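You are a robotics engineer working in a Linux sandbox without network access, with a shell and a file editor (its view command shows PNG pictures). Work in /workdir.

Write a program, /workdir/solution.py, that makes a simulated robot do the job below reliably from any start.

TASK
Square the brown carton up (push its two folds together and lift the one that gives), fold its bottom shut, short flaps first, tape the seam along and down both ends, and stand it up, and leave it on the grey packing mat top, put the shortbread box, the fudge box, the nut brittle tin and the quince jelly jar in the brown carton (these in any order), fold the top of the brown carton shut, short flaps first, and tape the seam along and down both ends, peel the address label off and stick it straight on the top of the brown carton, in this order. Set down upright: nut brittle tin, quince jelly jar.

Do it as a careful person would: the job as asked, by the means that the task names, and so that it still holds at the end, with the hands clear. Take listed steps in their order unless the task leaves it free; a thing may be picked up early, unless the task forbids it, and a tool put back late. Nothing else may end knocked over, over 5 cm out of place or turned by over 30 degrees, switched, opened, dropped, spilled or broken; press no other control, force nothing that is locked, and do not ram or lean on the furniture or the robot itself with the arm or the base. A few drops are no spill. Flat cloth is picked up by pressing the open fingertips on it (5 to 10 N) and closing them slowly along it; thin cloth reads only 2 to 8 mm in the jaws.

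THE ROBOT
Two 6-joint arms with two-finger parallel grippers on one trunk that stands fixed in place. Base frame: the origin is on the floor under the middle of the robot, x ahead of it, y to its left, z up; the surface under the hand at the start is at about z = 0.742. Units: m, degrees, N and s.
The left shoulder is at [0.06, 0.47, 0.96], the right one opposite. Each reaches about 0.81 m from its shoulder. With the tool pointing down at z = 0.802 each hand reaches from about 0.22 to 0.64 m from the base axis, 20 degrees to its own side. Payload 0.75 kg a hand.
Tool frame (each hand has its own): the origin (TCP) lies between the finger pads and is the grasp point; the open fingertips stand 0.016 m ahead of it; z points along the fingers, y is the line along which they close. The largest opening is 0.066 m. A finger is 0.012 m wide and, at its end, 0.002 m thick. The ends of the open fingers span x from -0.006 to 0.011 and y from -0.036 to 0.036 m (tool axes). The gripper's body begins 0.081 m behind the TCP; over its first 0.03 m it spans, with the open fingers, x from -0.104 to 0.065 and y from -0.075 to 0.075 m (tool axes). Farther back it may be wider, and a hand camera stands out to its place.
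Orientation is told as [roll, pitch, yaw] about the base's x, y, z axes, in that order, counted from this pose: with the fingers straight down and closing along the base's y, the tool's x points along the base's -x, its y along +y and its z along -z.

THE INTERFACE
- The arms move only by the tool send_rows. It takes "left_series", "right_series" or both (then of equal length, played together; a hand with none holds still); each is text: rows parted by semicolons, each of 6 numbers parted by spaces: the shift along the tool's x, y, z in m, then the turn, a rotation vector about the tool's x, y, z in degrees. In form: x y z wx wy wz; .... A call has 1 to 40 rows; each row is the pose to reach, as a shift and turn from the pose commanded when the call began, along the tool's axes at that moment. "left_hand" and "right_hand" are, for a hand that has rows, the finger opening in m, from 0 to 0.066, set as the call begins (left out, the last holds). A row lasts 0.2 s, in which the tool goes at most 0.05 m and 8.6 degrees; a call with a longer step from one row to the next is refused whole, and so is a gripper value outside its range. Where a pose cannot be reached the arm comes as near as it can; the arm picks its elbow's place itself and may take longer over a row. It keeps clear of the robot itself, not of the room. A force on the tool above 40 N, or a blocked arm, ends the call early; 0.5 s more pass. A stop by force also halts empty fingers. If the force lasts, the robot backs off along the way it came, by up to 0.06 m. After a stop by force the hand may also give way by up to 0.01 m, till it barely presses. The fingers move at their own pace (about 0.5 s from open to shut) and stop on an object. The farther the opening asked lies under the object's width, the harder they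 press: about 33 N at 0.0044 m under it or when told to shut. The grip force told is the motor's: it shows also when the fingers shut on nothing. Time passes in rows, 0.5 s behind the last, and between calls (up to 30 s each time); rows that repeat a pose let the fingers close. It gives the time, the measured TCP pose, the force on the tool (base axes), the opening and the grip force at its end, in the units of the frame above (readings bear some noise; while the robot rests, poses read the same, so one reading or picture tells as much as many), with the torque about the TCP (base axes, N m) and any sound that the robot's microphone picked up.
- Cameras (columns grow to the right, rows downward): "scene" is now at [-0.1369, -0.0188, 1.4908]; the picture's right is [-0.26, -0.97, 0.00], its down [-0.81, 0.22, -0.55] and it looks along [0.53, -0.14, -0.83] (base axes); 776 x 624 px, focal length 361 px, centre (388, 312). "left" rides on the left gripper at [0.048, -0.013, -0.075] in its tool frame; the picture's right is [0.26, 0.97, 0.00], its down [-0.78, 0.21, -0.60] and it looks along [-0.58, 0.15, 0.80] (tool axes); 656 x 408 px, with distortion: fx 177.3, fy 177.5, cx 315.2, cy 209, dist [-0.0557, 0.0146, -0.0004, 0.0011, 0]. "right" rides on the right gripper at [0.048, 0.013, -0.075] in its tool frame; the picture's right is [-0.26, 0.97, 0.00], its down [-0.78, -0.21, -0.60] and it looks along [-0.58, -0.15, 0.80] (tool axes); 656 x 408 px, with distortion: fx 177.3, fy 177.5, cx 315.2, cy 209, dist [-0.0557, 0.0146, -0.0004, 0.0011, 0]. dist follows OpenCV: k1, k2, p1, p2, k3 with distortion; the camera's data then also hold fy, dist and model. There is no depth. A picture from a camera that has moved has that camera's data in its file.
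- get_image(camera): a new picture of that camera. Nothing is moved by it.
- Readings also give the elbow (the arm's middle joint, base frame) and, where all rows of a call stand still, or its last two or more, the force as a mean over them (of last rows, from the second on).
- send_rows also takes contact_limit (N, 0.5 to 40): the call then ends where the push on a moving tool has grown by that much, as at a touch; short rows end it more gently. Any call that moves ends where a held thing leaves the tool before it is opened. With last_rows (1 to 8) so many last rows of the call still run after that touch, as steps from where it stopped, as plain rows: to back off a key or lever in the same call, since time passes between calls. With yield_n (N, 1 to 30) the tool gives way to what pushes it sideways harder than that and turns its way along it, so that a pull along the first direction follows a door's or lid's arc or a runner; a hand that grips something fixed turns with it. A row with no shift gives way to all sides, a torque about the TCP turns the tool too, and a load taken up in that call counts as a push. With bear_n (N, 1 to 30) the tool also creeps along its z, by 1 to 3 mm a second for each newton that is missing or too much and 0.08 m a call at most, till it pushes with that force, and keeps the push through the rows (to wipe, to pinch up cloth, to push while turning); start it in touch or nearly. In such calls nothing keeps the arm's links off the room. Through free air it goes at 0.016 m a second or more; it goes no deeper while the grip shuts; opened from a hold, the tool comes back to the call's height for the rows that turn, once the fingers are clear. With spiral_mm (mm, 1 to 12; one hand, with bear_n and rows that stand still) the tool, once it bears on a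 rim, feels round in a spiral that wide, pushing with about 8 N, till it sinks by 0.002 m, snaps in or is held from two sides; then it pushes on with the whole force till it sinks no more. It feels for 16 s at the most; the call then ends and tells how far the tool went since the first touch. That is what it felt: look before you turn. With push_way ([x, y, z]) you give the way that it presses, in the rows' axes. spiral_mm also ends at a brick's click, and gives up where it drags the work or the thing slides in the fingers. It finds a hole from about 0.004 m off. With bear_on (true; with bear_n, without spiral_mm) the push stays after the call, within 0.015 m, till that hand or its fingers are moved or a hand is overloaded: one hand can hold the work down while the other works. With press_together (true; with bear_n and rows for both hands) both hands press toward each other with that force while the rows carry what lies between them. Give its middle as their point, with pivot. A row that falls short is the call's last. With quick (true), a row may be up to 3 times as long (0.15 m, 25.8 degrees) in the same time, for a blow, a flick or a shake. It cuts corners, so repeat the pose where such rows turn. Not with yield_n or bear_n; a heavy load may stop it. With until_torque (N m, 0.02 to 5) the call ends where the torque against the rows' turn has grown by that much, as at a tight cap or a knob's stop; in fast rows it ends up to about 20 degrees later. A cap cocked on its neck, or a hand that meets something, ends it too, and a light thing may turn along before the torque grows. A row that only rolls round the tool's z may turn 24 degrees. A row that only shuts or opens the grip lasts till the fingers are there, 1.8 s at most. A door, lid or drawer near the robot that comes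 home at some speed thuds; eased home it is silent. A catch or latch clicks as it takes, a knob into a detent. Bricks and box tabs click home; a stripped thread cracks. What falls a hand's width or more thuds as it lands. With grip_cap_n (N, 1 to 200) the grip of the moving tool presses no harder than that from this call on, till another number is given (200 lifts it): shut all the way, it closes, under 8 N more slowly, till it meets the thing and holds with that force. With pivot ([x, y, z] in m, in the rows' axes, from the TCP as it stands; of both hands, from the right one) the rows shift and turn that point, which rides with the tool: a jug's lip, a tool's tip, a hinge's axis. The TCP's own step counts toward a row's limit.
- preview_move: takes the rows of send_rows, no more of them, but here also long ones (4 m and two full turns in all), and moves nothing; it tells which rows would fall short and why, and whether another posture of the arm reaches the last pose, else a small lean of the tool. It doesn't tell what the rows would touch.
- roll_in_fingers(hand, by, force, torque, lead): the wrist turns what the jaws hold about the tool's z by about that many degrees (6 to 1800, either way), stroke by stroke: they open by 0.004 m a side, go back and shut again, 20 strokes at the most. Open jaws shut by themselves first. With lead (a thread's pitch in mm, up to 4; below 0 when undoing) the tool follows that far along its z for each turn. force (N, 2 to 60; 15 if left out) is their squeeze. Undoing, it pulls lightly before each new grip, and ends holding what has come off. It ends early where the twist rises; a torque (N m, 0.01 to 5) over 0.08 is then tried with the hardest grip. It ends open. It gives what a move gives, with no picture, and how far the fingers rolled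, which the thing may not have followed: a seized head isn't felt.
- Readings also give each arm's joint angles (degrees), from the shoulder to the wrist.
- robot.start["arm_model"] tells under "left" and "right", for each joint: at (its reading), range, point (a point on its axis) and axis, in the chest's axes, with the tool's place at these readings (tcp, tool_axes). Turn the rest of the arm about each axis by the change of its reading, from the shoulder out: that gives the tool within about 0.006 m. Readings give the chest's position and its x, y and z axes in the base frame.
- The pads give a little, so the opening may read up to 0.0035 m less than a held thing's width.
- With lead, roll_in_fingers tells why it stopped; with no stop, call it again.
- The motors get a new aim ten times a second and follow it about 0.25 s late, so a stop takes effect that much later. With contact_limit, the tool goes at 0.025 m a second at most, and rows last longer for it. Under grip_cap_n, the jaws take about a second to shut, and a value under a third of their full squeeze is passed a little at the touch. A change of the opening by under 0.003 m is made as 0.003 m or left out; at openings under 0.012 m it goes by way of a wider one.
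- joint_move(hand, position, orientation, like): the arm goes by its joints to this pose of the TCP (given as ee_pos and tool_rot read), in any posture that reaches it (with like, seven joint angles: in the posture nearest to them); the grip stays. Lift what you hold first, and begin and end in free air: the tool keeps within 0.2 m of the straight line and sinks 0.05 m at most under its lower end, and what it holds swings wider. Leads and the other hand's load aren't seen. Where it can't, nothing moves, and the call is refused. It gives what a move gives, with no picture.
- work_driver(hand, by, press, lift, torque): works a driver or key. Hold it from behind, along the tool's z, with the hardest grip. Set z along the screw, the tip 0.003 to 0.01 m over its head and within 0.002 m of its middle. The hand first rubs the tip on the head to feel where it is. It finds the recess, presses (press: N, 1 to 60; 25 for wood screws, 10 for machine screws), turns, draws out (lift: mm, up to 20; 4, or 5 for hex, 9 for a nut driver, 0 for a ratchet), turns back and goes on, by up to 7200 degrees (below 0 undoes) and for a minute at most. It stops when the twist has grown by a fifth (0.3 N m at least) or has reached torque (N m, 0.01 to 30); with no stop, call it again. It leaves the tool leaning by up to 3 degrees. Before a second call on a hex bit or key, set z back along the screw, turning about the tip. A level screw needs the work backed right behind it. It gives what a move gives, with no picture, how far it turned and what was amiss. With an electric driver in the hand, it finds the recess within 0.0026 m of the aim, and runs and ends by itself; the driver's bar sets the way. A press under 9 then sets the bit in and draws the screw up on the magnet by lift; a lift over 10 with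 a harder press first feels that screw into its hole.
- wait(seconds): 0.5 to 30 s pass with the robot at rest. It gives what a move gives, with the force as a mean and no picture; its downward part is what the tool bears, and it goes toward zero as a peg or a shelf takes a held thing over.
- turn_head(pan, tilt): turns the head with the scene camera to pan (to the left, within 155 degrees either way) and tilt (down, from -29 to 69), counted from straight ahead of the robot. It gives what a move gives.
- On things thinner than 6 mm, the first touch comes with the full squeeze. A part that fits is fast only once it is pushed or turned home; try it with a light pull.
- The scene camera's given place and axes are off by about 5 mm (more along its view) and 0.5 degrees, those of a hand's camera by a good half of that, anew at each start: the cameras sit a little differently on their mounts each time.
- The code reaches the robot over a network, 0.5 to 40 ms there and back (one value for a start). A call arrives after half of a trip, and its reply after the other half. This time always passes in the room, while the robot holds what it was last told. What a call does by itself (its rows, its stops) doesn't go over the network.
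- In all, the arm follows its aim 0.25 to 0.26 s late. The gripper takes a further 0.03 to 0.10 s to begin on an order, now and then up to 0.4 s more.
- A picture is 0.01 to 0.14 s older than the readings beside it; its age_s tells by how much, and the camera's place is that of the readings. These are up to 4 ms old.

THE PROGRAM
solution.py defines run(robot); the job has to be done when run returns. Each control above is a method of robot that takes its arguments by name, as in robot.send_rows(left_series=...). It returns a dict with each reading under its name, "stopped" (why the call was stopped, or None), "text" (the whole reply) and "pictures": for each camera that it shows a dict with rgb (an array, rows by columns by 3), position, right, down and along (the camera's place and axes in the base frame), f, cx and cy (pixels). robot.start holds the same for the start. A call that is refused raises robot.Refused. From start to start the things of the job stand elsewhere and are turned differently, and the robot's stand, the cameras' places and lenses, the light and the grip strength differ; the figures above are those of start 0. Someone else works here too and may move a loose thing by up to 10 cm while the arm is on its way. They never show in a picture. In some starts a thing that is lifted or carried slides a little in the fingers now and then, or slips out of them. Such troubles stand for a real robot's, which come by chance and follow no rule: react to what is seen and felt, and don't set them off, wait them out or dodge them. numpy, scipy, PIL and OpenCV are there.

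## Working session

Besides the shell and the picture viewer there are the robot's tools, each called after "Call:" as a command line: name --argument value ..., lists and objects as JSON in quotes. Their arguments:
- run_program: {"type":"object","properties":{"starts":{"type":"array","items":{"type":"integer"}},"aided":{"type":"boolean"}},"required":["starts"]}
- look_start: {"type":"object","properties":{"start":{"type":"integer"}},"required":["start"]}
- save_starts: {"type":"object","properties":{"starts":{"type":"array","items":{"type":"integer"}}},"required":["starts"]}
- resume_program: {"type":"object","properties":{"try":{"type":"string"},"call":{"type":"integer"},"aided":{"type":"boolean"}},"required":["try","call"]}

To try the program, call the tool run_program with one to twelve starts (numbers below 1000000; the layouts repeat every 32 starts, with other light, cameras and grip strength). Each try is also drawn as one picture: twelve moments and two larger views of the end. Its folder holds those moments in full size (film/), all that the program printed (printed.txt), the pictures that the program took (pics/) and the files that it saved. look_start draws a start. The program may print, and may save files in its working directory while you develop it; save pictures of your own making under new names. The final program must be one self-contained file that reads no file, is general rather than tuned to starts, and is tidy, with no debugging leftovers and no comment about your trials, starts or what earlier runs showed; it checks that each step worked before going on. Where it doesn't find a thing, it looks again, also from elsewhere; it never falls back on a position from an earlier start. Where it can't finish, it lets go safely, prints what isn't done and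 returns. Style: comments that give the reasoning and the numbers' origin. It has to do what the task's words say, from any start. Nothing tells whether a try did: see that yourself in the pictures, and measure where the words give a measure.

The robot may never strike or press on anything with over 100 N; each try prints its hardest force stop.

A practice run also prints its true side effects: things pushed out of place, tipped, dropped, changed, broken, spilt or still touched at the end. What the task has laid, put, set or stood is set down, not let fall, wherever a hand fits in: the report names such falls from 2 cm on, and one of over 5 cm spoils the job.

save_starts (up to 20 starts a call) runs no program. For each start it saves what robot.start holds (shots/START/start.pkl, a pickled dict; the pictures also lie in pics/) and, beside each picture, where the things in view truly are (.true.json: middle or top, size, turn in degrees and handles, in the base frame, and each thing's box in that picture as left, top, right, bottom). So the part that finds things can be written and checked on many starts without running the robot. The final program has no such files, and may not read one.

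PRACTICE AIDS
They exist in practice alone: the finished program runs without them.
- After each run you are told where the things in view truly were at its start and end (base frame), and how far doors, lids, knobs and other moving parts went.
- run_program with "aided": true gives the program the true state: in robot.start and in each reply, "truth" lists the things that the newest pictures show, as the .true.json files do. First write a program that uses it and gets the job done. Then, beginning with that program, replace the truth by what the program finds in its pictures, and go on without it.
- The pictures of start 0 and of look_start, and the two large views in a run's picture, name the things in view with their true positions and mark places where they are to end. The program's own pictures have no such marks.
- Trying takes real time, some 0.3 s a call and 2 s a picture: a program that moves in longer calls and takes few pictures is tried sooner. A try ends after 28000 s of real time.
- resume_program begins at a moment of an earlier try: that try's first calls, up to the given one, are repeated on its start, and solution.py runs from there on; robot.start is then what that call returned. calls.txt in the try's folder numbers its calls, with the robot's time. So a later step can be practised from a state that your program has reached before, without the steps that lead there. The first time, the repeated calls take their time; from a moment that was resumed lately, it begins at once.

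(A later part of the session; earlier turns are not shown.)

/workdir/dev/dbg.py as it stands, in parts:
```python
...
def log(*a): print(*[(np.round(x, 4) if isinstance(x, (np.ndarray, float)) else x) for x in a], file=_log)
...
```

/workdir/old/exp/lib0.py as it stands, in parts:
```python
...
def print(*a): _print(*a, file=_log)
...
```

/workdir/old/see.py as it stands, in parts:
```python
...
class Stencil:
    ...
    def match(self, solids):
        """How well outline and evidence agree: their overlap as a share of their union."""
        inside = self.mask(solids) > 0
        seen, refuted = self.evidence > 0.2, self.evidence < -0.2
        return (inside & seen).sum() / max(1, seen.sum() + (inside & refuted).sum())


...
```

```bash
cd /workdir && cat dev/see.py | sed -n 1,140p; grep -n -E '^(ROLLER|GUN_GRIP|LABEL|OVERHANG|SIZES|GOODS)' dev/*.py; sed -n '/^def find_hold/,$p' dev/thing.py
```

```text
# ---------------------------------------------------------------- pictures

def blur(image, sigma):
    return cv2.GaussianBlur(image, (0, 0), sigma)


def sample(image, pixels):
    """Values between the pixels; 0 beyond the picture."""
    where = np.float32(pixels).reshape(-1, 1, 2)
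    parts = [cv2.remap(image, where[i:i + 30000], None, cv2.INTER_LINEAR) for i in range(0, len(where), 30000)]
    return np.concatenate(parts).reshape(pixels.shape[:-1] + image.shape[2:])


def climb(score, start, steps, finest):
    """Pattern search for the highest score; the steps halve down to `finest` of their first size."""
    best, at, size = score(start), vec(*start), 1.0
    while size >= finest:
        before = best
        for step in np.diag(steps)[np.nonzero(steps)] * size:
            for way in (step, -step):
                tried = best
                while (value := score(at + way)) > best:
                    best, at = value, at + way
                if best > tried:
                    break
        if best == before:
            size /= 2
    return best, at


class View:
    """A picture freed of its lens's distortion, with its camera's pose."""

    def __init__(self, picture):
        self.focal, self.middle = vec(picture["f"], picture.get("fy", picture["f"])), vec(picture["cx"], picture["cy"]) - 0.5
        axes = np.column_stack([picture["right"], picture["down"], picture["along"]])
        self.pose = self.told = vec(*picture["position"]), Rotation.from_matrix(axes).as_matrix()
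        rgb = picture["rgb"]
        if picture.get("dist") is not None:
            rgb = cv2.undistort(rgb, np.vstack([np.column_stack([np.diag(self.focal), self.middle]), EZ]), vec(*picture["dist"]))
        self.rgb = np.float32(rgb)
        self.free = np.ones(rgb.shape[:2], np.float32)  # 0 where the robot is in the way

    def project(self, points, pose=None):
        p, R = pose or self.pose
        local = (points - p) @ R
        return self.middle + self.focal * local[..., :2] / np.maximum(local[..., 2:], 0.005)

    def onto(self, pixels, height):
        """Where the rays of these pixels meet a level plane."""
        rays = np.insert((pixels - self.middle) / self.focal, 2, 1.0, axis=-1) @ self.pose[1].T
        return self.pose[0] + rays * (height - self.pose[0][2]) / np.minimum(rays[..., 2:], -0.01)

    def normals(self, points, along, pose=None):
        """Pixels of points on lines, and the lines' right-hand normals in the picture."""
        pixels = self.project(points, pose)
        run = self.project(points + 0.001 * along, pose) - pixels
        return pixels, run[..., ::-1] * (-1, 1) / (np.linalg.norm(run, axis=-1, keepdims=True) + 1e-9)

    def shrunk(self, by):
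        view = copy(self)
        view.rgb, view.free = (cv2.resize(image, None, fx=1 / by, fy=1 / by, interpolation=cv2.INTER_AREA) for image in (self.rgb, self.free))
        view.focal, view.middle = self.focal / by, (self.middle + 0.5) / by - 0.5
        return view

    def hide(self, solids, margin):
        """Mark what lies behind these convex solids."""
        covered = np.zeros(self.free.shape, np.uint8)
        for points in solids:
            cv2.fillConvexPoly(covered, cv2.convexHull(np.int32(self.project(points).clip(-9999, 9999))), 1)
        self.free[cv2.dilate(covered, np.ones((2 * margin + 1,) * 2, np.uint8)) > 0] = 0


class Stencil:
    """Evidence for a thing (-1 to 1 for each pixel) in a window around `point`, at twice the picture's size."""

    def __init__(self, view, evidence, point, radius):
        self.view = view
        half = int(radius * view.focal[0] / np.linalg.norm(point - view.pose[0]) * 2)
        self.origin = view.project(point) - half / 2
        grid = np.float32(self.origin + np.dstack(np.meshgrid(np.arange(2 * half), np.arange(2 * half))) / 2)
        self.evidence = cv2.remap(np.float32(evidence * view.free), grid, None, cv2.INTER_LINEAR)

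    def mask(self, solids):
        mask = np.zeros(self.evidence.shape, np.uint8)
        for points in solids:
            hull = cv2.convexHull(np.float32((self.view.project(points) - self.origin) * 2))
            cv2.fillConvexPoly(mask, np.int32(hull * 16), 1, cv2.LINE_8, 4)
        return mask

    def cover(self, solids):
        """The evidence inside the outline of these convex solids, in pixels."""
        mask = self.mask(solids)
        return cv2.mean(self.evidence, mask)[0] * cv2.countNonZero(mask) / 4


def finger_solids(pose, opening):
    """Both fingers as wedges, cut off ahead of the hand's camera, and grown by 2 mm."""
    wedge = np.array([(x, y, z) for z, xs, ys in ((0.018, (-0.008, 0.013), (-0.002, 0.006)), (-0.06, (-0.026, 0.048), (-0.002, 0.034)))
                      for x in xs for y in ys]) + (0, opening / 2, 0)
    return [pose[0] + (wedge * (1, side, 1)) @ pose[1].T for side in (1, -1)]


def arm_solids(hand, pose, q, opening):
    """Fingers, rail, camera with bracket, wrist and forearm, each roughly convex."""
    elbow, wrist = links(hand, q)[:2]
    root, parts = pose[0] - 0.11 * pose[1][:, 2], outline(*pose)
    rail = np.vstack([parts[:28], pose[0] + CUBE * (0.03, 0.065, 0.01) @ pose[1].T - 0.068 * pose[1][:, 2]])
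    return (finger_solids(pose, opening) + [rail, np.vstack([parts[28:], parts[28:] - 0.03 * pose[1][:, 2]])]
            + [np.vstack([a + 0.035 * CUBE, b + 0.03 * CUBE]) for a, b in ((wrist, root), (wrist, elbow))])


# ---------------------------------------------------------------- the mat as a yardstick
# The joints read up to 3 degrees off, which puts a fingertip 2 cm from where it is read. But these
# errors stay the same for a whole job, so pictures of the mat's edges from a few postures give them away.

MAT_HALF = vec(0.15, 0.21)


def mat_edges(x, y, yaw):
    """Points along the mat's edges, anticlockwise, and the edges' directions."""
    corners = np.array([(-1, -1), (1, -1), (1, 1), (-1, 1), (-1, -1)]) * MAT_HALF
    points = np.vstack([np.linspace(a, b, 32)[1:-1] for a, b in zip(corners, corners[1:])])
    along = np.repeat([EX, EY, -EX, -EY], 30, axis=0)
    return vec(x, y, MAT) + np.insert(points, 2, 0.0, axis=1) @ rz(yaw).T, along @ rz(yaw).T


def warmth(view, sigma):
    """Log of red over blue: wood and card are 0.75 warmer than the mat in any light."""
    smooth = np.log(blur(view.rgb, sigma) + 8)
    return smooth[..., 0] - smooth[..., 2]


def edge_score(view, warm, pixels, normals):
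    rise = sample(warm, pixels + 3 * normals) - sample(warm, pixels - 3 * normals)
    return (rise.clip(-0.1, 0.5) * sample(view.free, pixels + 3 * normals) * sample(view.free, pixels - 3 * normals)).sum(axis=-1)


dev/thing.py:5:SIZES = {"nut brittle tin": (0.051, 0.051, 0.062), "quince jelly jar": (0.048, 0.048, 0.058),
dev/thing.py:8:GOODS = list(SIZES)[:4]
dev/thing.py:74:LABEL, OVERHANG = vec(0.114, 0.076), 0.024
dev/thing.py:99:ROLLER, ROLLER_RADIUS = vec(0.103, -0.058, 0), 0.0125
dev/thing.py:100:GUN_GRIP = vec(-0.093, -0.027, -0.003)
def find_hold(view, prior, count=500):
    """How the gun sits in the hand, and how clearly its edges show there; the view's pose is in tool axes.

    The narrow fingers let it slip, pivot about the jaws' line and rock between them. A millimetre moves
    the roll by several pixels, so a crowd of guesses is bred, on a small picture first.
    """
    points, pieces = gun_close_up()
    random = np.random.default_rng(0)
    spread = vec(0.005, 0.0008, 0.004, 5, 6, 0.6)
    start = np.r_[prior[0], Rotation.from_matrix(prior[1] @ aim(0, 0, 180).T).as_euler("ZYX", degrees=True)] * (1, 0, 1, 0, 1, 0) + (0, -0.026, 0, 0, 0, 0)

    def holds(crowd):
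        return crowd[..., :3], Rotation.from_euler("ZYX", crowd[..., 3:], degrees=True).as_matrix() @ aim(0, 0, 180)

    def look_at(crowd):
        p, R = holds(crowd)
        at = (points - p[:, None]) @ R
        return edges.showing(at, pieces @ R, coarse)[0].mean(axis=1), sample(edges.view.free, edges.view.project(at)).mean(axis=1)

    def score(crowd):
        # An edge in view that does not show counts against a guess.
        shown, in_view = look_at(crowd)
        return shown / (0.1 if coarse else 0.3) - 0.35 * in_view - 0.004 * (((crowd - start) / spread) ** 2).sum(axis=1)

    crowd = start + spread * random.normal(size=(count, 6))
    for shrink, coarse in ((6, True), (3, True), (1, True), (1, False)):
        edges = Edges(view.shrunk(shrink))
        scores = score(crowd)
        for _ in range(10):
            a, b, c = crowd[random.integers(count, size=(3, count))]
            young = a + random.uniform(0, 0.8, (count, 1)) * (b - c) + 0.01 * spread * random.normal(size=(count, 6))
            crowd, scores = np.vstack([crowd, young]), np.r_[scores, score(young)]
            fittest = np.argsort(-scores)[:count]
            crowd, scores = crowd[fittest], scores[fittest]
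    shown, in_view = look_at(crowd[:1])
    return holds(crowd[0]), shown[0] / max(0.5, in_view[0])
```

```bash
cd /workdir && ./lg 21 '=== MARK 8' 200 150 | grep -E 'SEE|STUCK|move|STOP|grip|recheck' | head -60; grep -h SEE runs/08*/log.txt runs/079*/log.txt | grep -E ' f\[[^]]*\] *$' | awk '{n=split($0,a,"f\\["); s=a[n]; gsub("]","",s); split(s,v," "); m=0; for(i=1;i<=4;i++){x=v[i]<0?-v[i]:v[i]; if(x>m)m=x}; if(m>14) print}' | cut -c1-130 | head -50
```

```text
#411 SEE c[445 -131 794] yaw159 zt0 sk90 f[-57 -53 -56 -43 90 90 90 90] shown .33 err[-1 -0 -0 0 -2] f[0 -1 -3 15]
#413 grip c[445 -131 794] yaw159 zt0 sk93 f[-57 -58 -53 -58 90 98 90 98] | r e[0 2 2] F[-2 -1 6] w3
#420 SEE c[449 -245 794] yaw165 zt0 sk92 f[-56 -53 -56 -16 90 90 90 90] shown .38 err[-1 -1 -0 -1 -0] f[1 -1 -3 42]
move right fudge box [.3211 .0433 .74] [.3853 -.2276 .749] 24.375 [74.74999999999997, 0, 0, 18]
#425 recheck fudge box [319 44 25] score .20 err[-2 1 1]
STUCK 425 pack the goods the fudge box is not where it was
#431 SEE c[449 -245 794] yaw165 zt0 sk92 f[-56 -53 -55 -15 90 90 90 90] shown .37 err[-1 -1 -0 -1 -0] f[1 -1 -2 42]
#434 SEE c[449 -244 794] yaw164 zt0 sk92 f[-56 -53 -56 -15 90 90 90 90] shown .35 err[-1 -1 -0 -1 -1] f[1 -1 -3 42]
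#436 grip c[449 -244 794] yaw165 zt0 sk93 f[-57 -57 -53 -58 90 98 90 98] | r e[4 1 -1] F[-1 -1 7] w3
#443 SEE c[446 -248 794] yaw165 zt0 sk92 f[-56 -53 -54 -15 90 90 90 90] shown .39 err[-1 -1 -0 -0 -0] f[1 -1 -1 42]
move right fudge box [.3215 .0433 .74] [.3823 -.2309 .749] 24.375 [75.0, 0, 0, 18]
#448 recheck fudge box [322 44 24] score .25 err[0 1 -0]
STUCK 448 pack the goods the fudge box is not where it was
#454 SEE c[446 -248 794] yaw165 zt0 sk92 f[-56 -53 -54 -15 90 90 90 90] shown .39 err[-1 -1 -0 -0 -0] f[1 -1 -1 42]
#457 SEE c[447 -248 794] yaw165 zt0 sk92 f[-56 -53 -54 -15 90 90 90 90] shown .37 err[-1 -1 0 -0 -0] f[1 -1 -1 42]
#459 grip c[446 -247 794] yaw165 zt0 sk93 f[-57 -58 -53 -58 90 98 90 98] | r e[-1 -1 1] F[-0 -1 6] w3
#466 SEE c[448 -247 794] yaw165 zt0 sk92 f[-56 -53 -54 -15 90 90 90 90] shown .38 err[-1 -1 -0 -0 -0] f[1 -1 -1 42]
move right fudge box [.3211 .0433 .74] [.3843 -.2304 .749] 24.375 [75.00000000000001, 0, 0, 18]
#471 recheck fudge box [322 44 24] score .26 err[0 1 0]
#474 recheck fudge box [331 48 23] score .10 err[15 -26 -0]
#477 grip [320 80 758] y24 t0 | r e[4 10 26] F[-2 -1 23] w0
STUCK 477 pack the goods the right hand missed the fudge box
#483 SEE c[448 -247 794] yaw165 zt0 sk92 f[-56 -53 -54 -15 90 90 90 90] shown .38 err[-1 -1 -0 -0 -0] f[1 -1 -1 42]
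#487 grip c[448 -247 794] yaw165 zt0 sk93 f[-57 -57 -53 -58 90 98 90 98] | r e[4 2 -1] F[-0 -0 7] w3
#494 SEE c[447 -248 794] yaw165 zt0 sk92 f[-56 -52 -54 -15 90 90 90 90] shown .39 err[-1 -1 -0 -1 -0] f[1 0 -1 42]
move left fudge box [.3166 .0756 .74] [.3155 -.0098 .74] 23.625 [-104.04024340579235, 8, 0, 0]
#499 recheck fudge box [318 76 24] score .33 err[1 0 0]
#504 recheck fudge box [317 76 24] score .35 err[1 0 0]
#507 grip [315 77 758] y24 t0 | l e[-0 1 -0] F[0 -0 8] w49
move right fudge box [.3185 -.0083 .74] [.3827 -.2312 .749] 75.2098 [75.24999999999997, 0, 0, 0]
#518 recheck fudge box [317 -8 76] score .24 err[-1 1 -0]
#521 recheck fudge box [322 -5 76] score .26 err[3 4 -0]
#524 grip [315 -8 759] y-104 t0 | r e[-1 -1 -0] F[-1 -2 7] w49
#532 SEE c[446 -247 794] yaw165 zt0 sk92 f[-56 -52 -54 -15 90 90 90 90] shown .37 err[-2 -1 0 -0 -0] f[1 0 -1 42]
move left shortbread box [.3555 .1546 .74] [.3155 -.0098 .74] -49.125 [-104.04024340579235, 8, 0, 0]
#536 recheck shortbread box [356 155 131] score .32 err[1 0 -0]
#541 recheck shortbread box [357 155 131] score .29 err[1 0 -0]
#544 grip [356 155 760] y-49 t0 | l e[-1 2 1] F[0 -1 9] w44
STOP 548 stopped in row 7 (left hand): the force on the tool changed by as much as was asked; the commanded pose now li
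move right shortbread box [.3163 -.012 .74] [.5098 -.2643 .749] 75.2098 [75.24999999999996, 0, 0, 0]
#555 recheck shortbread box [316 -9 75] score .30 err[0 3 0]
#559 recheck shortbread box [316 -9 75] score .29 err[0 3 0]
#562 grip [313 -12 761] y-105 t0 | r e[-1 -0 2] F[1 1 7] w44
#570 SEE c[446 -247 794] yaw165 zt0 sk92 f[-56 -52 -54 -15 90 90 90 90] shown .37 err[-2 -1 0 -0 -0] f[1 0 -1 42]
move left nut brittle tin [.5069 .0617 .74] [.3155 -.0098 .74] -42.4155 [-61.96186073124238, 8, 0, 0]
#574 recheck nut brittle tin [507 62 0] score .40 err[0 -0 0]
#579 recheck nut brittle tin [507 62 0] score .37 err[1 0 0]
#582 grip [506 63 771] y18 t0 | l e[1 -1 -1] F[-4 3 5] w49
move right nut brittle tin [.3181 -.0117 .74] [.4394 -.2726 .745] 60.6106 [-62.51740896154216, 8, 0, 0]
#594 recheck nut brittle tin [318 -11 61] score .40 err[1 0 0]
#599 recheck nut brittle tin [319 -11 61] score .30 err[2 0 0]
#602 grip [316 -11 772] y-1 t0 | r e[1 -0 2] F[-0 -0 6] w49
#612 SEE c[446 -247 794] yaw165 zt0 sk92 f[-56 -52 -54 -15 90 90 90 90] shown .37 err[-2 -1 -0 -0 -0] f[1 0 -1 42]
move left quince jelly jar [.4645 .1501 .74] [.3155 -.0098 .74] -38.339 [-61.96186073124238, 8, 0, 0]
#616 recheck quince jelly jar [465 151 0] score .33 err[0 -0 0]
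#621 recheck quince jelly jar [465 151 0] score .32 err[0 -0 0]
#624 grip [464 152 769] y171 t0 | l e[-1 1 1] F[-1 1 4] w47
STOP 627 stopped in row 7 (left hand): the force on the tool changed by as much as was asked; the commanded pose now li
move right quince jelly jar [.3166 -.0113 .74] [.4557 -.2108 .745] 60.7732 [63.23165089138352, 8, 0, 0]
#634 recheck quince jelly jar [316 -10 61] score .30 err[1 -0 0]
#160 SEE c[465 -155 867] yaw-89 zt0 sk86 f[-3 71 -0 74 0 0 0 0] shown 0.26 err[4 -0 -1 1 -1] f[-2 1 1 -46]
#399 SEE c[428 -156 794] yaw160 zt0 sk92 f[-55 -56 -51 -43 90 90 90 90] shown 0.33 err[-1 1 -0 -0 -0] f[50 0 2 12]
#563 SEE c[460 -152 794] yaw92 zt0 sk92 f[-44 72 -49 75 90 90 90 90] shown 0.32 err[-2 -0 -0 0 -1] f[13 -58 4 -1]
#143 SEE c[469 -134 867] yaw-94 zt0 sk88 f[-2 69 5 72 0 0 0 0] shown 0.32 err[4 -2 -1 1 -1] f[-3 -0 5 -49]
#184 SEE c[455 -112 867] yaw-32 zt0 sk88 f[-4 102 3 101 0 0 0 0] shown 0.31 err[3 -1 -1 0 1] f[-2 3 3 -71]
#206 SEE c[455 -113 867] yaw-33 zt0 sk89 f[55 102 53 101 0 0 0 0] shown 0.33 err[2 -2 -1 0 0] f[3 3 -38 1]
#352 SEE c[449 -132 794] yaw156 zt0 sk90 f[1 -50 2 -43 90 90 90 90] shown 0.29 err[-1 -0 0 0 -2] f[1 42 1 62]
#364 SEE c[447 -134 794] yaw154 zt0 sk90 f[-54 -50 -55 -43 90 90 90 90] shown 0.35 err[-1 -0 -0 0 -1] f[44 -0 -2 14]
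#532 SEE c[464 -99 794] yaw90 zt0 sk92 f[-44 75 -51 76 90 90 90 90] shown 0.36 err[-1 -1 0 -1 1] f[8 -56 3 0]
#193 SEE c[464 -125 867] yaw-95 zt0 sk88 f[-6 71 2 75 0 0 0 0] shown 0.30 err[4 -1 -1 -0 1] f[-4 2 3 -46]
#232 SEE c[464 -115 867] yaw-34 zt0 sk88 f[-3 120 1 69 0 0 0 0] shown 0.32 err[2 -1 -2 1 -0] f[-2 -52 2 -0]
#248 SEE c[463 -114 867] yaw-35 zt0 sk88 f[-3 102 1 104 0 0 0 0] shown 0.30 err[2 -1 -2 0 1] f[-2 1 2 -68]
#274 SEE c[501 -75 867] yaw-33 zt0 sk88 f[12 102 44 102 0 0 0 0] shown 0.31 err[2 -1 -1 1 1] f[0 2 -34 -1]
#277 SEE c[501 -75 867] yaw-33 zt0 sk88 f[12 102 44 102 0 0 0 0] shown 0.31 err[2 -1 -1 1 1] f[0 2 -34 -1]
#309 SEE c[465 -73 867] yaw-35 zt0 sk88 f[6 101 48 102 0 0 0 0] shown 0.33 err[1 -1 -1 1 1] f[-0 1 -34 -1]
#312 SEE c[465 -73 867] yaw-35 zt0 sk88 f[6 101 48 102 0 0 0 0] shown 0.33 err[1 -1 -1 1 1] f[-0 1 -34 -1]
#345 SEE c[465 -95 867] yaw-34 zt0 sk88 f[1 100 50 103 0 0 0 0] shown 0.31 err[1 -2 -1 0 1] f[-1 0 -40 -0]
#348 SEE c[465 -95 867] yaw-34 zt0 sk88 f[1 100 50 103 0 0 0 0] shown 0.31 err[1 -2 -1 0 1] f[-1 0 -40 -0]
#378 SEE c[464 -92 867] yaw-35 zt0 sk88 f[3 102 52 103 0 0 0 0] shown 0.29 err[1 -2 -1 0 0] f[1 2 -25 -0]
#236 SEE c[429 -176 867] yaw-33 zt0 sk87 f[63 90 90 88 0 0 0 0] shown 0.25 err[3 -1 -1 1 -1] f[-0 -9 27 -12]
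#182 SEE c[467 -89 867] yaw-90 zt0 sk87 f[-6 72 -3 73 0 0 0 0] shown 0.29 err[3 -0 -1 -0 -0] f[-1 2 5 -46]
#259 SEE c[453 -107 867] yaw-35 zt0 sk90 f[54 101 52 100 0 0 0 0] shown 0.31 err[2 -0 -1 1 0] f[2 1 -39 -0]
#402 SEE c[450 -137 794] yaw161 zt0 sk91 f[-1 -57 0 -43 90 90 90 90] shown 0.29 err[-1 1 -0 -0 -0] f[-1 -2 -0 62]
#414 SEE c[447 -136 794] yaw161 zt0 sk91 f[-54 -56 -51 -43 90 90 90 90] shown 0.35 err[-2 2 -0 0 -0] f[48 -1 2 14]
#427 SEE c[503 -250 794] yaw165 zt0 sk92 f[-55 -56 -51 -40 90 90 90 90] shown 0.38 err[-0 0 -0 -0 0] f[-0 -2 2 17]
#461 SEE c[502 -249 794] yaw164 zt0 sk92 f[-55 -52 -51 -40 90 90 90 90] shown 0.39 err[-1 1 -0 -0 1] f[-0 2 2 17]
#494 SEE c[501 -249 794] yaw164 zt0 sk92 f[-55 -52 -51 -40 90 90 90 90] shown 0.39 err[-2 1 -0 -0 1] f[0 3 2 17]
#529 SEE c[501 -249 794] yaw165 zt0 sk92 f[-55 -51 -50 -40 90 90 90 90] shown 0.40 err[-2 1 -0 -0 0] f[0 3 3 17]
#562 SEE c[501 -249 794] yaw165 zt0 sk92 f[-55 -51 -50 -40 90 90 90 90] shown 0.39 err[-2 1 -0 -0 0] f[0 4 3 17]
#568 SEE c[501 -249 794] yaw165 zt0 sk92 f[-55 -55 -50 -40 90 90 90 90] shown 0.39 err[-2 1 -0 0 0] f[0 -0 3 17]
#589 SEE c[460 -97 794] yaw91 zt0 sk92 f[-44 73 -49 80 90 90 90 90] shown 0.37 err[-3 0 -0 0 0] f[11 -58 4 1]
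#181 SEE c[454 -125 867] yaw-95 zt0 sk86 f[-12 74 -7 72 0 0 0 0] shown 0.32 err[5 -2 -1 1 -1] f[-3 4 5 -48]
#220 SEE c[454 -111 867] yaw-33 zt0 sk84 f[-8 119 -12 70 0 0 0 0] shown 0.25 err[4 -2 -1 1 -2] f[1 -33 0 2]
#223 SEE c[454 -112 867] yaw-33 zt0 sk84 f[-8 119 -12 70 0 0 0 0] shown 0.23 err[3 -2 -1 1 -0] f[1 -33 0 2]
#234 SEE c[446 -115 867] yaw-35 zt0 sk86 f[-6 101 -12 99 0 0 0 0] shown 0.26 err[1 -1 -1 1 -1] f[3 0 0 -73]
#261 SEE c[450 -104 867] yaw-41 zt0 sk87 f[52 101 53 101 0 0 0 0] shown 0.29 err[3 -1 -1 1 -1] f[0 0 -38 2]
#407 SEE c[443 -131 794] yaw158 zt0 sk92 f[-1 -52 2 -43 90 90 90 90] shown 0.31 err[-3 -0 0 0 -1] f[-1 50 2 59]
#421 SEE c[441 -127 794] yaw158 zt0 sk92 f[-55 -52 -51 -43 90 90 90 90] shown 0.36 err[-1 1 -0 -0 -1] f[55 3 1 12]
#605 SEE c[459 -99 794] yaw91 zt0 sk94 f[-60 74 -50 78 90 90 90 90] shown 0.37 err[-1 0 0 -0 1] f[-1 -57 2 -1]
#168 SEE c[463 -133 867] yaw-95 zt0 sk89 f[-4 68 5 75 0 0 0 0] shown 0.32 err[3 -1 -1 -1 1] f[-5 -1 4 -46]
#226 SEE c[451 -111 867] yaw-31 zt0 sk88 f[-3 101 2 101 0 0 0 0] shown 0.32 err[3 -2 -1 0 1] f[-2 1 2 -71]
#246 SEE c[453 -110 867] yaw-32 zt0 sk88 f[55 101 52 102 0 0 0 0] shown 0.33 err[2 -3 -1 0 0] f[2 1 -38 1]
#393 SEE c[446 -130 794] yaw160 zt0 sk92 f[2 -53 -1 -43 90 90 90 90] shown 0.32 err[-1 -1 -0 1 -0] f[2 44 -2 64]
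#397 SEE c[446 -130 794] yaw160 zt0 sk92 f[1 -53 -1 -43 90 90 90 90] shown 0.29 err[-0 -0 -0 1 -0] f[1 -1 -2 15]
#407 SEE c[445 -131 794] yaw159 zt0 sk92 f[-55 -53 -56 -43 90 90 90 90] shown 0.35 err[-0 -1 0 0 -1] f[50 -1 -3 15]
#411 SEE c[445 -131 794] yaw159 zt0 sk90 f[-57 -53 -56 -43 90 90 90 90] shown 0.33 err[-1 -0 -0 0 -2] f[0 -1 -3 15]
#420 SEE c[449 -245 794] yaw165 zt0 sk92 f[-56 -53 -56 -16 90 90 90 90] shown 0.38 err[-1 -1 -0 -1 -0] f[1 -1 -3 42]
#431 SEE c[449 -245 794] yaw165 zt0 sk92 f[-56 -53 -55 -15 90 90 90 90] shown 0.37 err[-1 -1 -0 -1 -0] f[1 -1 -2 42]
#434 SEE c[449 -244 794] yaw164 zt0 sk92 f[-56 -53 -56 -15 90 90 90 90] shown 0.35 err[-1 -1 -0 -1 -1] f[1 -1 -3 42]
#443 SEE c[446 -248 794] yaw165 zt0 sk92 f[-56 -53 -54 -15 90 90 90 90] shown 0.39 err[-1 -1 -0 -0 -0] f[1 -1 -1 42]
```

```bash
cd /workdir && cat > tmp/d3.py <<'E'
import glob,re,collections
import numpy as np
R=collections.defaultdict(list)
for f in sorted(glob.glob('/workdir/runs/0[78]*/log.txt')):
    last=None
    for l in open(f):
        m=re.match(r'#(\d+) recheck (.*?) \[(.*?)\] score (\S+) err\[(.*?)\]',l)
        if m:
            n=int(m[1]); e=np.array(m[5].split(),float); second=last and last[1]==m[2] and n-last[0]<=5
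            R[(m[2],bool(second),bool(np.hypot(*e[:2])>8))].append(float(m[4])); last=(n,m[2])
for k in sorted(R): print(k,len(R[k]),np.sort(R[k])[:9] if not k[2] else np.sort(R[k])[::-1][:9])
E
python3 tmp/d3.py; sed -n '/^def refine_thing/,/^def find_thing/p' dev/thing.py
```

```text
('fudge box', False, False) 33 [0.2  0.24 0.25 0.26 0.3  0.31 0.31 0.31 0.31]
('fudge box', False, True) 2 [0.2  0.07]
('fudge box', True, False) 17 [0.26 0.29 0.29 0.3  0.3  0.31 0.31 0.31 0.32]
('fudge box', True, True) 1 [0.1]
('label feeder', False, False) 13 [0.27 0.27 0.29 0.29 0.3  0.31 0.35 0.35 0.35]
('nut brittle tin', False, False) 38 [0.23 0.24 0.24 0.25 0.25 0.25 0.3  0.3  0.35]
('nut brittle tin', True, False) 22 [0.19 0.2  0.3  0.33 0.33 0.34 0.34 0.35 0.35]
('nut brittle tin', True, True) 1 [0.03]
('quince jelly jar', False, False) 30 [0.16 0.16 0.17 0.17 0.17 0.17 0.18 0.19 0.2 ]
('quince jelly jar', True, False) 18 [0.24 0.31 0.32 0.32 0.33 0.33 0.34 0.34 0.35]
('shortbread box', False, False) 30 [0.15 0.18 0.3  0.32 0.33 0.33 0.33 0.34 0.34]
('shortbread box', False, True) 1 [0.38]
('shortbread box', True, False) 18 [0.29 0.29 0.29 0.3  0.31 0.31 0.32 0.33 0.33]
('shortbread box', True, True) 1 [0.08]
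('tape gun', False, False) 106 [0.16 0.17 0.17 0.19 0.19 0.19 0.19 0.19 0.19]
('tape gun', True, False) 45 [0.1  0.1  0.13 0.13 0.13 0.14 0.14 0.14 0.14]
def refine_thing(edges, thing, reach):
    """The thing's place within `reach` (m), by its edges alone; and the share of them that shows."""
    def score(at, coarse=False):
        return edges.along(*thing.at(*at).edges(edges.view.pose[0]), coarse)

    turns = 0 if len(thing.yaws()) == 1 else 3
    grid = np.linspace(-reach, reach, 2 * math.ceil(reach / 0.003) + 1)
    shifts = np.array(list(product(grid, grid, [0])))
    starts = []
    for turned in sorted({-2 * turns, -turns, 0, turns, 2 * turns}):
        points, pieces = thing.at(*thing.foot[:2], thing.yaw + turned).edges(edges.view.pose[0])
        scores = edges.along(points + shifts[:, None], pieces, True)
        starts.append((scores.max(), *(thing.foot + shifts[scores.argmax()])[:2], thing.yaw + turned))
    value, at = climb(score, max(starts)[1:], (0.0015, 0.0015, turns / 2), 0.2)
    return thing.at(*at), value / edges.length(*thing.at(*at).edges(edges.view.pose[0]))


def likeness(view, tint, colour):
    """How well each pixel has this colour, from -0.5 to 1. Glare may bleach a light one."""
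    margin = np.min([np.minimum(t - low, high - t) for t, (low, high) in zip(tint, colour)], axis=0)
    bleached = (colour[2][0] > 0) & (view.rgb.min(axis=2) > 235)
    return np.float32(np.where(bleached, 1, (1 + margin / 0.06).clip(-0.5, 1)) * view.free)


def find_thing(view, mat, thing, taken=(), before=None):
```

```bash
cd /workdir && ./lg 26 '=== MARK 1' 42 170; ./lg 14 'fold_a_long_flap' 14 170
```

```text
== runs/081_start26
=== MARK 1 make room call 60 t 78 real 138
move left nut brittle tin [.6194 .0644 .74] [.3904 .289 .74] -5.9444 [1.2877793685158352, 45, 0, 0]
#63 recheck nut brittle tin [620 64 0] score .25 err[0 -1 0]
STUCK 63 make room the nut brittle tin is not where it was
#69 SEE c[460 -111 745] yaw-90 zt90 sk0 f[0 0 0 0 0 0 0 0] shown .27 err[5 -0 -3 0 -2] f[0 0 0 0]
#70 thing nut brittle tin [620 64 0] score .88 err[0 -1 0]
#70 thing quince jelly jar [507 302 0] score 1.25 err[1 -1 0]
#70 thing fudge box [443 147 111] score 1.12 err[1 0 0]
#70 thing shortbread box [313 218 80] score .94 err[2 1 -0]
#70 thing label feeder [603 198 -0] score 1.15 err[2 -1 -0]
#70 thing tape gun [506 -400 5] score 1.07 err[-5 1 0]
move left nut brittle tin [.6198 .064 .74] [.3904 .289 .74] -5.9513 [1.2877793685158352, 45, 0, 18]
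#73 recheck nut brittle tin [619 64 0] score .25 err[0 -1 0]
STUCK 73 make room the nut brittle tin is not where it was
#79 SEE c[460 -111 745] yaw-90 zt90 sk0 f[0 0 0 0 0 0 0 0] shown .27 err[5 0 -3 0 -2] f[0 0 0 0]
#80 thing nut brittle tin [620 64 0] score .89 err[0 -1 0]
#80 thing quince jelly jar [507 302 0] score 1.26 err[1 -1 0]
#80 thing fudge box [443 147 111] score 1.12 err[1 0 0]
#80 thing shortbread box [313 218 80] score .93 err[2 1 -0]
#80 thing label feeder [603 198 -0] score 1.14 err[2 -1 -0]
#80 thing tape gun [506 -400 5] score 1.07 err[-5 1 0]
move left nut brittle tin [.6198 .0644 .74] [.3904 .289 .74] -5.9262 [-28.712220631484165, 45, 0, 18]
#83 recheck nut brittle tin [620 64 0] score .24 err[0 -1 0]
#87 above [624 66 772] y6 t2 | l e[-2 -3 -0] F[-3 3 -1] w66
#88 recheck nut brittle tin [619 64 0] score .20 err[-0 -1 0]
#91 grip [623 60 772] y7 t2 | l e[1 -4 7] F[-7 8 4] w50
#93 over [389 292 828] y-16 t2 | l e[1 1 0] F[1 -1 1] w48
STOP 95 stopped in row 4 (left hand): the force on the tool changed by as much as was asked; the commanded pose now li
#95 down [390 292 772] y-16 t2 | l e[0 0 0] F[2 -1 -2] w48
STOP 96 stopped in row 3 (left hand): the force on the tool changed by as much as was asked; the commanded pose now li
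#96 down [391 291 772] y-15 t2 | l e[0 0 0] F[-0 0 0] w48
#100 over [602 69 816] y14 t39 | l e[0 2 -3] F[10 -10 -5] w48
#102 down [607 69 781] y17 t48 | l e[7 2 13] F[-4 5 8] w48
#103 down [607 69 781] y17 t48 | l e[7 2 13] F[-4 5 9] w48
STUCK 103 make room the nut brittle tin does not go down into its place
STOP 105 stopped in row 3 (left hand): the force on the tool changed by as much as was asked; the commanded pose now li
#110 SEE c[454 -114 745] yaw-85 zt90 sk0 f[0 0 0 0 0 0 0 0] shown .28 err[5 0 -3 0 -2] f[0 0 0 0]
#111 thing nut brittle tin [578 69 0] score .37 err[-17 -7 0]
#111 thing quince jelly jar [507 302 0] score 1.25 err[1 -1 0]
#111 thing fudge box [443 147 111] score 1.12 err[1 0 0]
#111 thing shortbread box [313 218 80] score .91 err[2 1 -0]
#111 thing label feeder [603 198 -0] score 1.14 err[2 -1 -0]
== runs/081_start14
l fold_a_long_flap room 21 [40, 55, 180] [34 38 48 46 61 119] 
r fold_a_long_flap room 15 [0, 45, 0] [28 -16 115 30 42 -43] 
#252 SEE c[463 -114 867] yaw-35 zt0 sk88 f[-3 102 1 104 0 0 0 0] shown .30 err[2 -1 -1 0 1] f[-2 1 2 0]
#268 half c[490 -80 870] yaw-35 zt1 sk87 f[11 100 53 104 -1 0 1 0] | l e[-2 -4 7] F[1 -3 3] w0 r e[-1 3 -4] F[-4 -3 0] w0
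#269 shut c[497 -72 868] yaw-35 zt0 sk87 f[11 100 78 104 -1 0 1 0] | l e[1 2 5] F[-2 1 14] w0 r e[-2 -2 -7] F[-0 -1 5] w0
#274 SEE c[501 -75 867] yaw-33 zt0 sk88 f[12 102 44 102 0 0 0 0] shown .31 err[2 -1 -1 1 1] f[0 2 -34 -1]
--- sub 5 call 275 t 435 real 791
STUCK 275 shut and tape the bottom a long flap still stands open
#277 SEE c[501 -75 867] yaw-33 zt0 sk88 f[12 102 44 102 0 0 0 0] shown .31 err[2 -1 -1 1 1] f[0 2 -34 -1]
#278 thing nut brittle tin [406 206 0] score 1.27 err[0 0 0]
#278 thing quince jelly jar [436 300 0] score 1.24 err[-0 -0 0]
#278 thing fudge box [286 202 89] score 1.04 err[0 0 -0]
#278 thing shortbread box [326 301 179] score 1.07 err[0 0 1]
#278 thing label feeder [557 251 0] score 1.16 err[-0 1 0]
```

```bash
cd /workdir && for r in runs/07[679]* runs/081*; do awk -v r=$(basename $r) '/^l fold_a_long/{l=$4" "$5$6$7} /^r fold_a_long/{rr=$4" "$5$6$7; on=1} /half c/&&on{print r, "L",l,"R",rr, $3,$4,$5,$6,$9,$10,$11,$12,$17,$18,$19,$20,$21,$22,$23; on=0} /wedge|left c/{on=0}' $r/log.txt; done | cut -c1-150
```

```text
077_start0 L 16 [20,55,180] R 21 [0,55,180] c[451 -105 868] yaw-27 f[54 104 57 99 | l e[0 -1 -4] F[1 8
077_start1 L 22 [20,55,180] R 26 [0,55,180] c[439 -111 868] yaw-22 f[54 103 59 99 | l e[-2 -3 -5] F[0 7
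077_start10 L 15 [40,55,180] R 24 [0,55,180] c[453 -167 868] yaw-28 f[53 100 54 101 | l e[2 1 1] F[-3 9
077_start14 L 25 [40,55,180] R 18 [0,55,180] c[450 -110 868] yaw-31 f[54 100 54 99 | l e[-2 -1 -2] F[-1 10
077_start18 L 23 [40,55,180] R 27 [0,55,180] c[455 -142 868] yaw-20 f[52 99 51 100 | l e[3 2 3] F[-1 7
077_start23 L 23 [20,55,180] R 27 [0,55,180] c[448 -106 868] yaw-19 f[56 104 58 104 | l e[-3 -5 -2] F[-1 9
077_start24 L 20 [20,55,180] R 26 [0,55,180] c[449 -116 868] yaw-22 f[53 100 60 100 | l e[-2 -1 -6] F[-1 8
077_start29 L 16 [40,55,180] R 27 [0,55,180] c[459 -174 868] yaw-23 f[54 99 49 104 | l e[7 1 3] F[-2 8
077_start5 L 25 [40,55,180] R 22 [0,55,180] c[456 -113 868] yaw-30 f[54 104 52 104 | l e[3 1 3] F[-3 9
077_start8 L 25 [20,55,180] R 25 [0,55,180] c[438 -98 868] yaw-22 f[55 99 54 101 | l e[-5 -4 2] F[3 1
079_start14 L 21 [40,55,180] R 27 [20,55,180] c[447 -111 868] yaw-40 f[54 100 56 99 | l e[-6 -4 1] F[6 2
079_start16 L 20 [40,55,180] R 27 [20,55,180] c[450 -112 868] yaw-41 f[56 101 59 101 | l e[-3 -1 -3] F[5 5
079_start19 L 23 [40,55,180] R 27 [20,55,180] c[442 -106 868] yaw-40 f[52 99 59 99 | l e[-1 1 -3] F[3 2
079_start2 L 22 [40,55,180] R 27 [20,55,180] c[452 -107 868] yaw-41 f[52 99 52 99 | l e[4 4 1] F[5 -1
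079_start26 L 22 [40,55,180] R 27 [20,55,180] c[450 -108 868] yaw-38 f[53 104 51 104 | l e[3 3 1] F[3 2
079_start3 L 21 [40,55,180] R 27 [20,55,180] c[455 -111 868] yaw-38 f[52 99 53 100 | l e[-1 3 2] F[3 2
081_start10 L 15 [40,55,180] R 21 [0,55,180] c[438 -173 868] yaw-32 f[54 101 53 101 | l e[3 2 2] F[-3 9
081_start11 L 24 [40,55,180] R 16 [0,55,180] c[453 -111 868] yaw-33 f[52 99 57 100 | l e[2 3 -2] F[6 3
081_start14 L 21 [40,55,180] R 15 [0,45,0] c[490 -80 870] yaw-35 f[11 100 53 104 | l e[-2 -4 7] F[1 -3
081_start14 L 25 [40,55,180] R 26 [20,55,180] c[451 -78 868] yaw-40 f[9 100 73 103 | l e[-3 -1 -3] F[-0 3
081_start14 L 25 [40,55,180] R 17 [0,55,180] c[473 -81 879] yaw-34 f[2 100 80 103 | l e[-1 1 -2] F[1 -0
081_start14 L 25 [40,55,180] R 16 [0,55,180] c[466 -82 879] yaw-36 f[3 100 80 103 | l e[-1 -0 2] F[-0 2
081_start15 L 17 [40,55,180] R 21 [0,55,180] c[436 -167 868] yaw-34 f[51 99 51 100 | l e[4 2 4] F[-2 8
081_start16 L 24 [40,55,180] R 16 [0,55,180] c[450 -108 868] yaw-36 f[50 100 56 101 | l e[-2 -2 1] F[2 2
081_start19 L 23 [40,55,180] R 27 [20,55,180] c[446 -105 868] yaw-42 f[44 100 61 99 | l e[-7 -5 0] F[-7 7
081_start21 L 25 [40,55,180] R 17 [0,55,180] c[450 -107 868] yaw-32 f[55 100 51 101 | l e[3 2 4] F[0 3
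```

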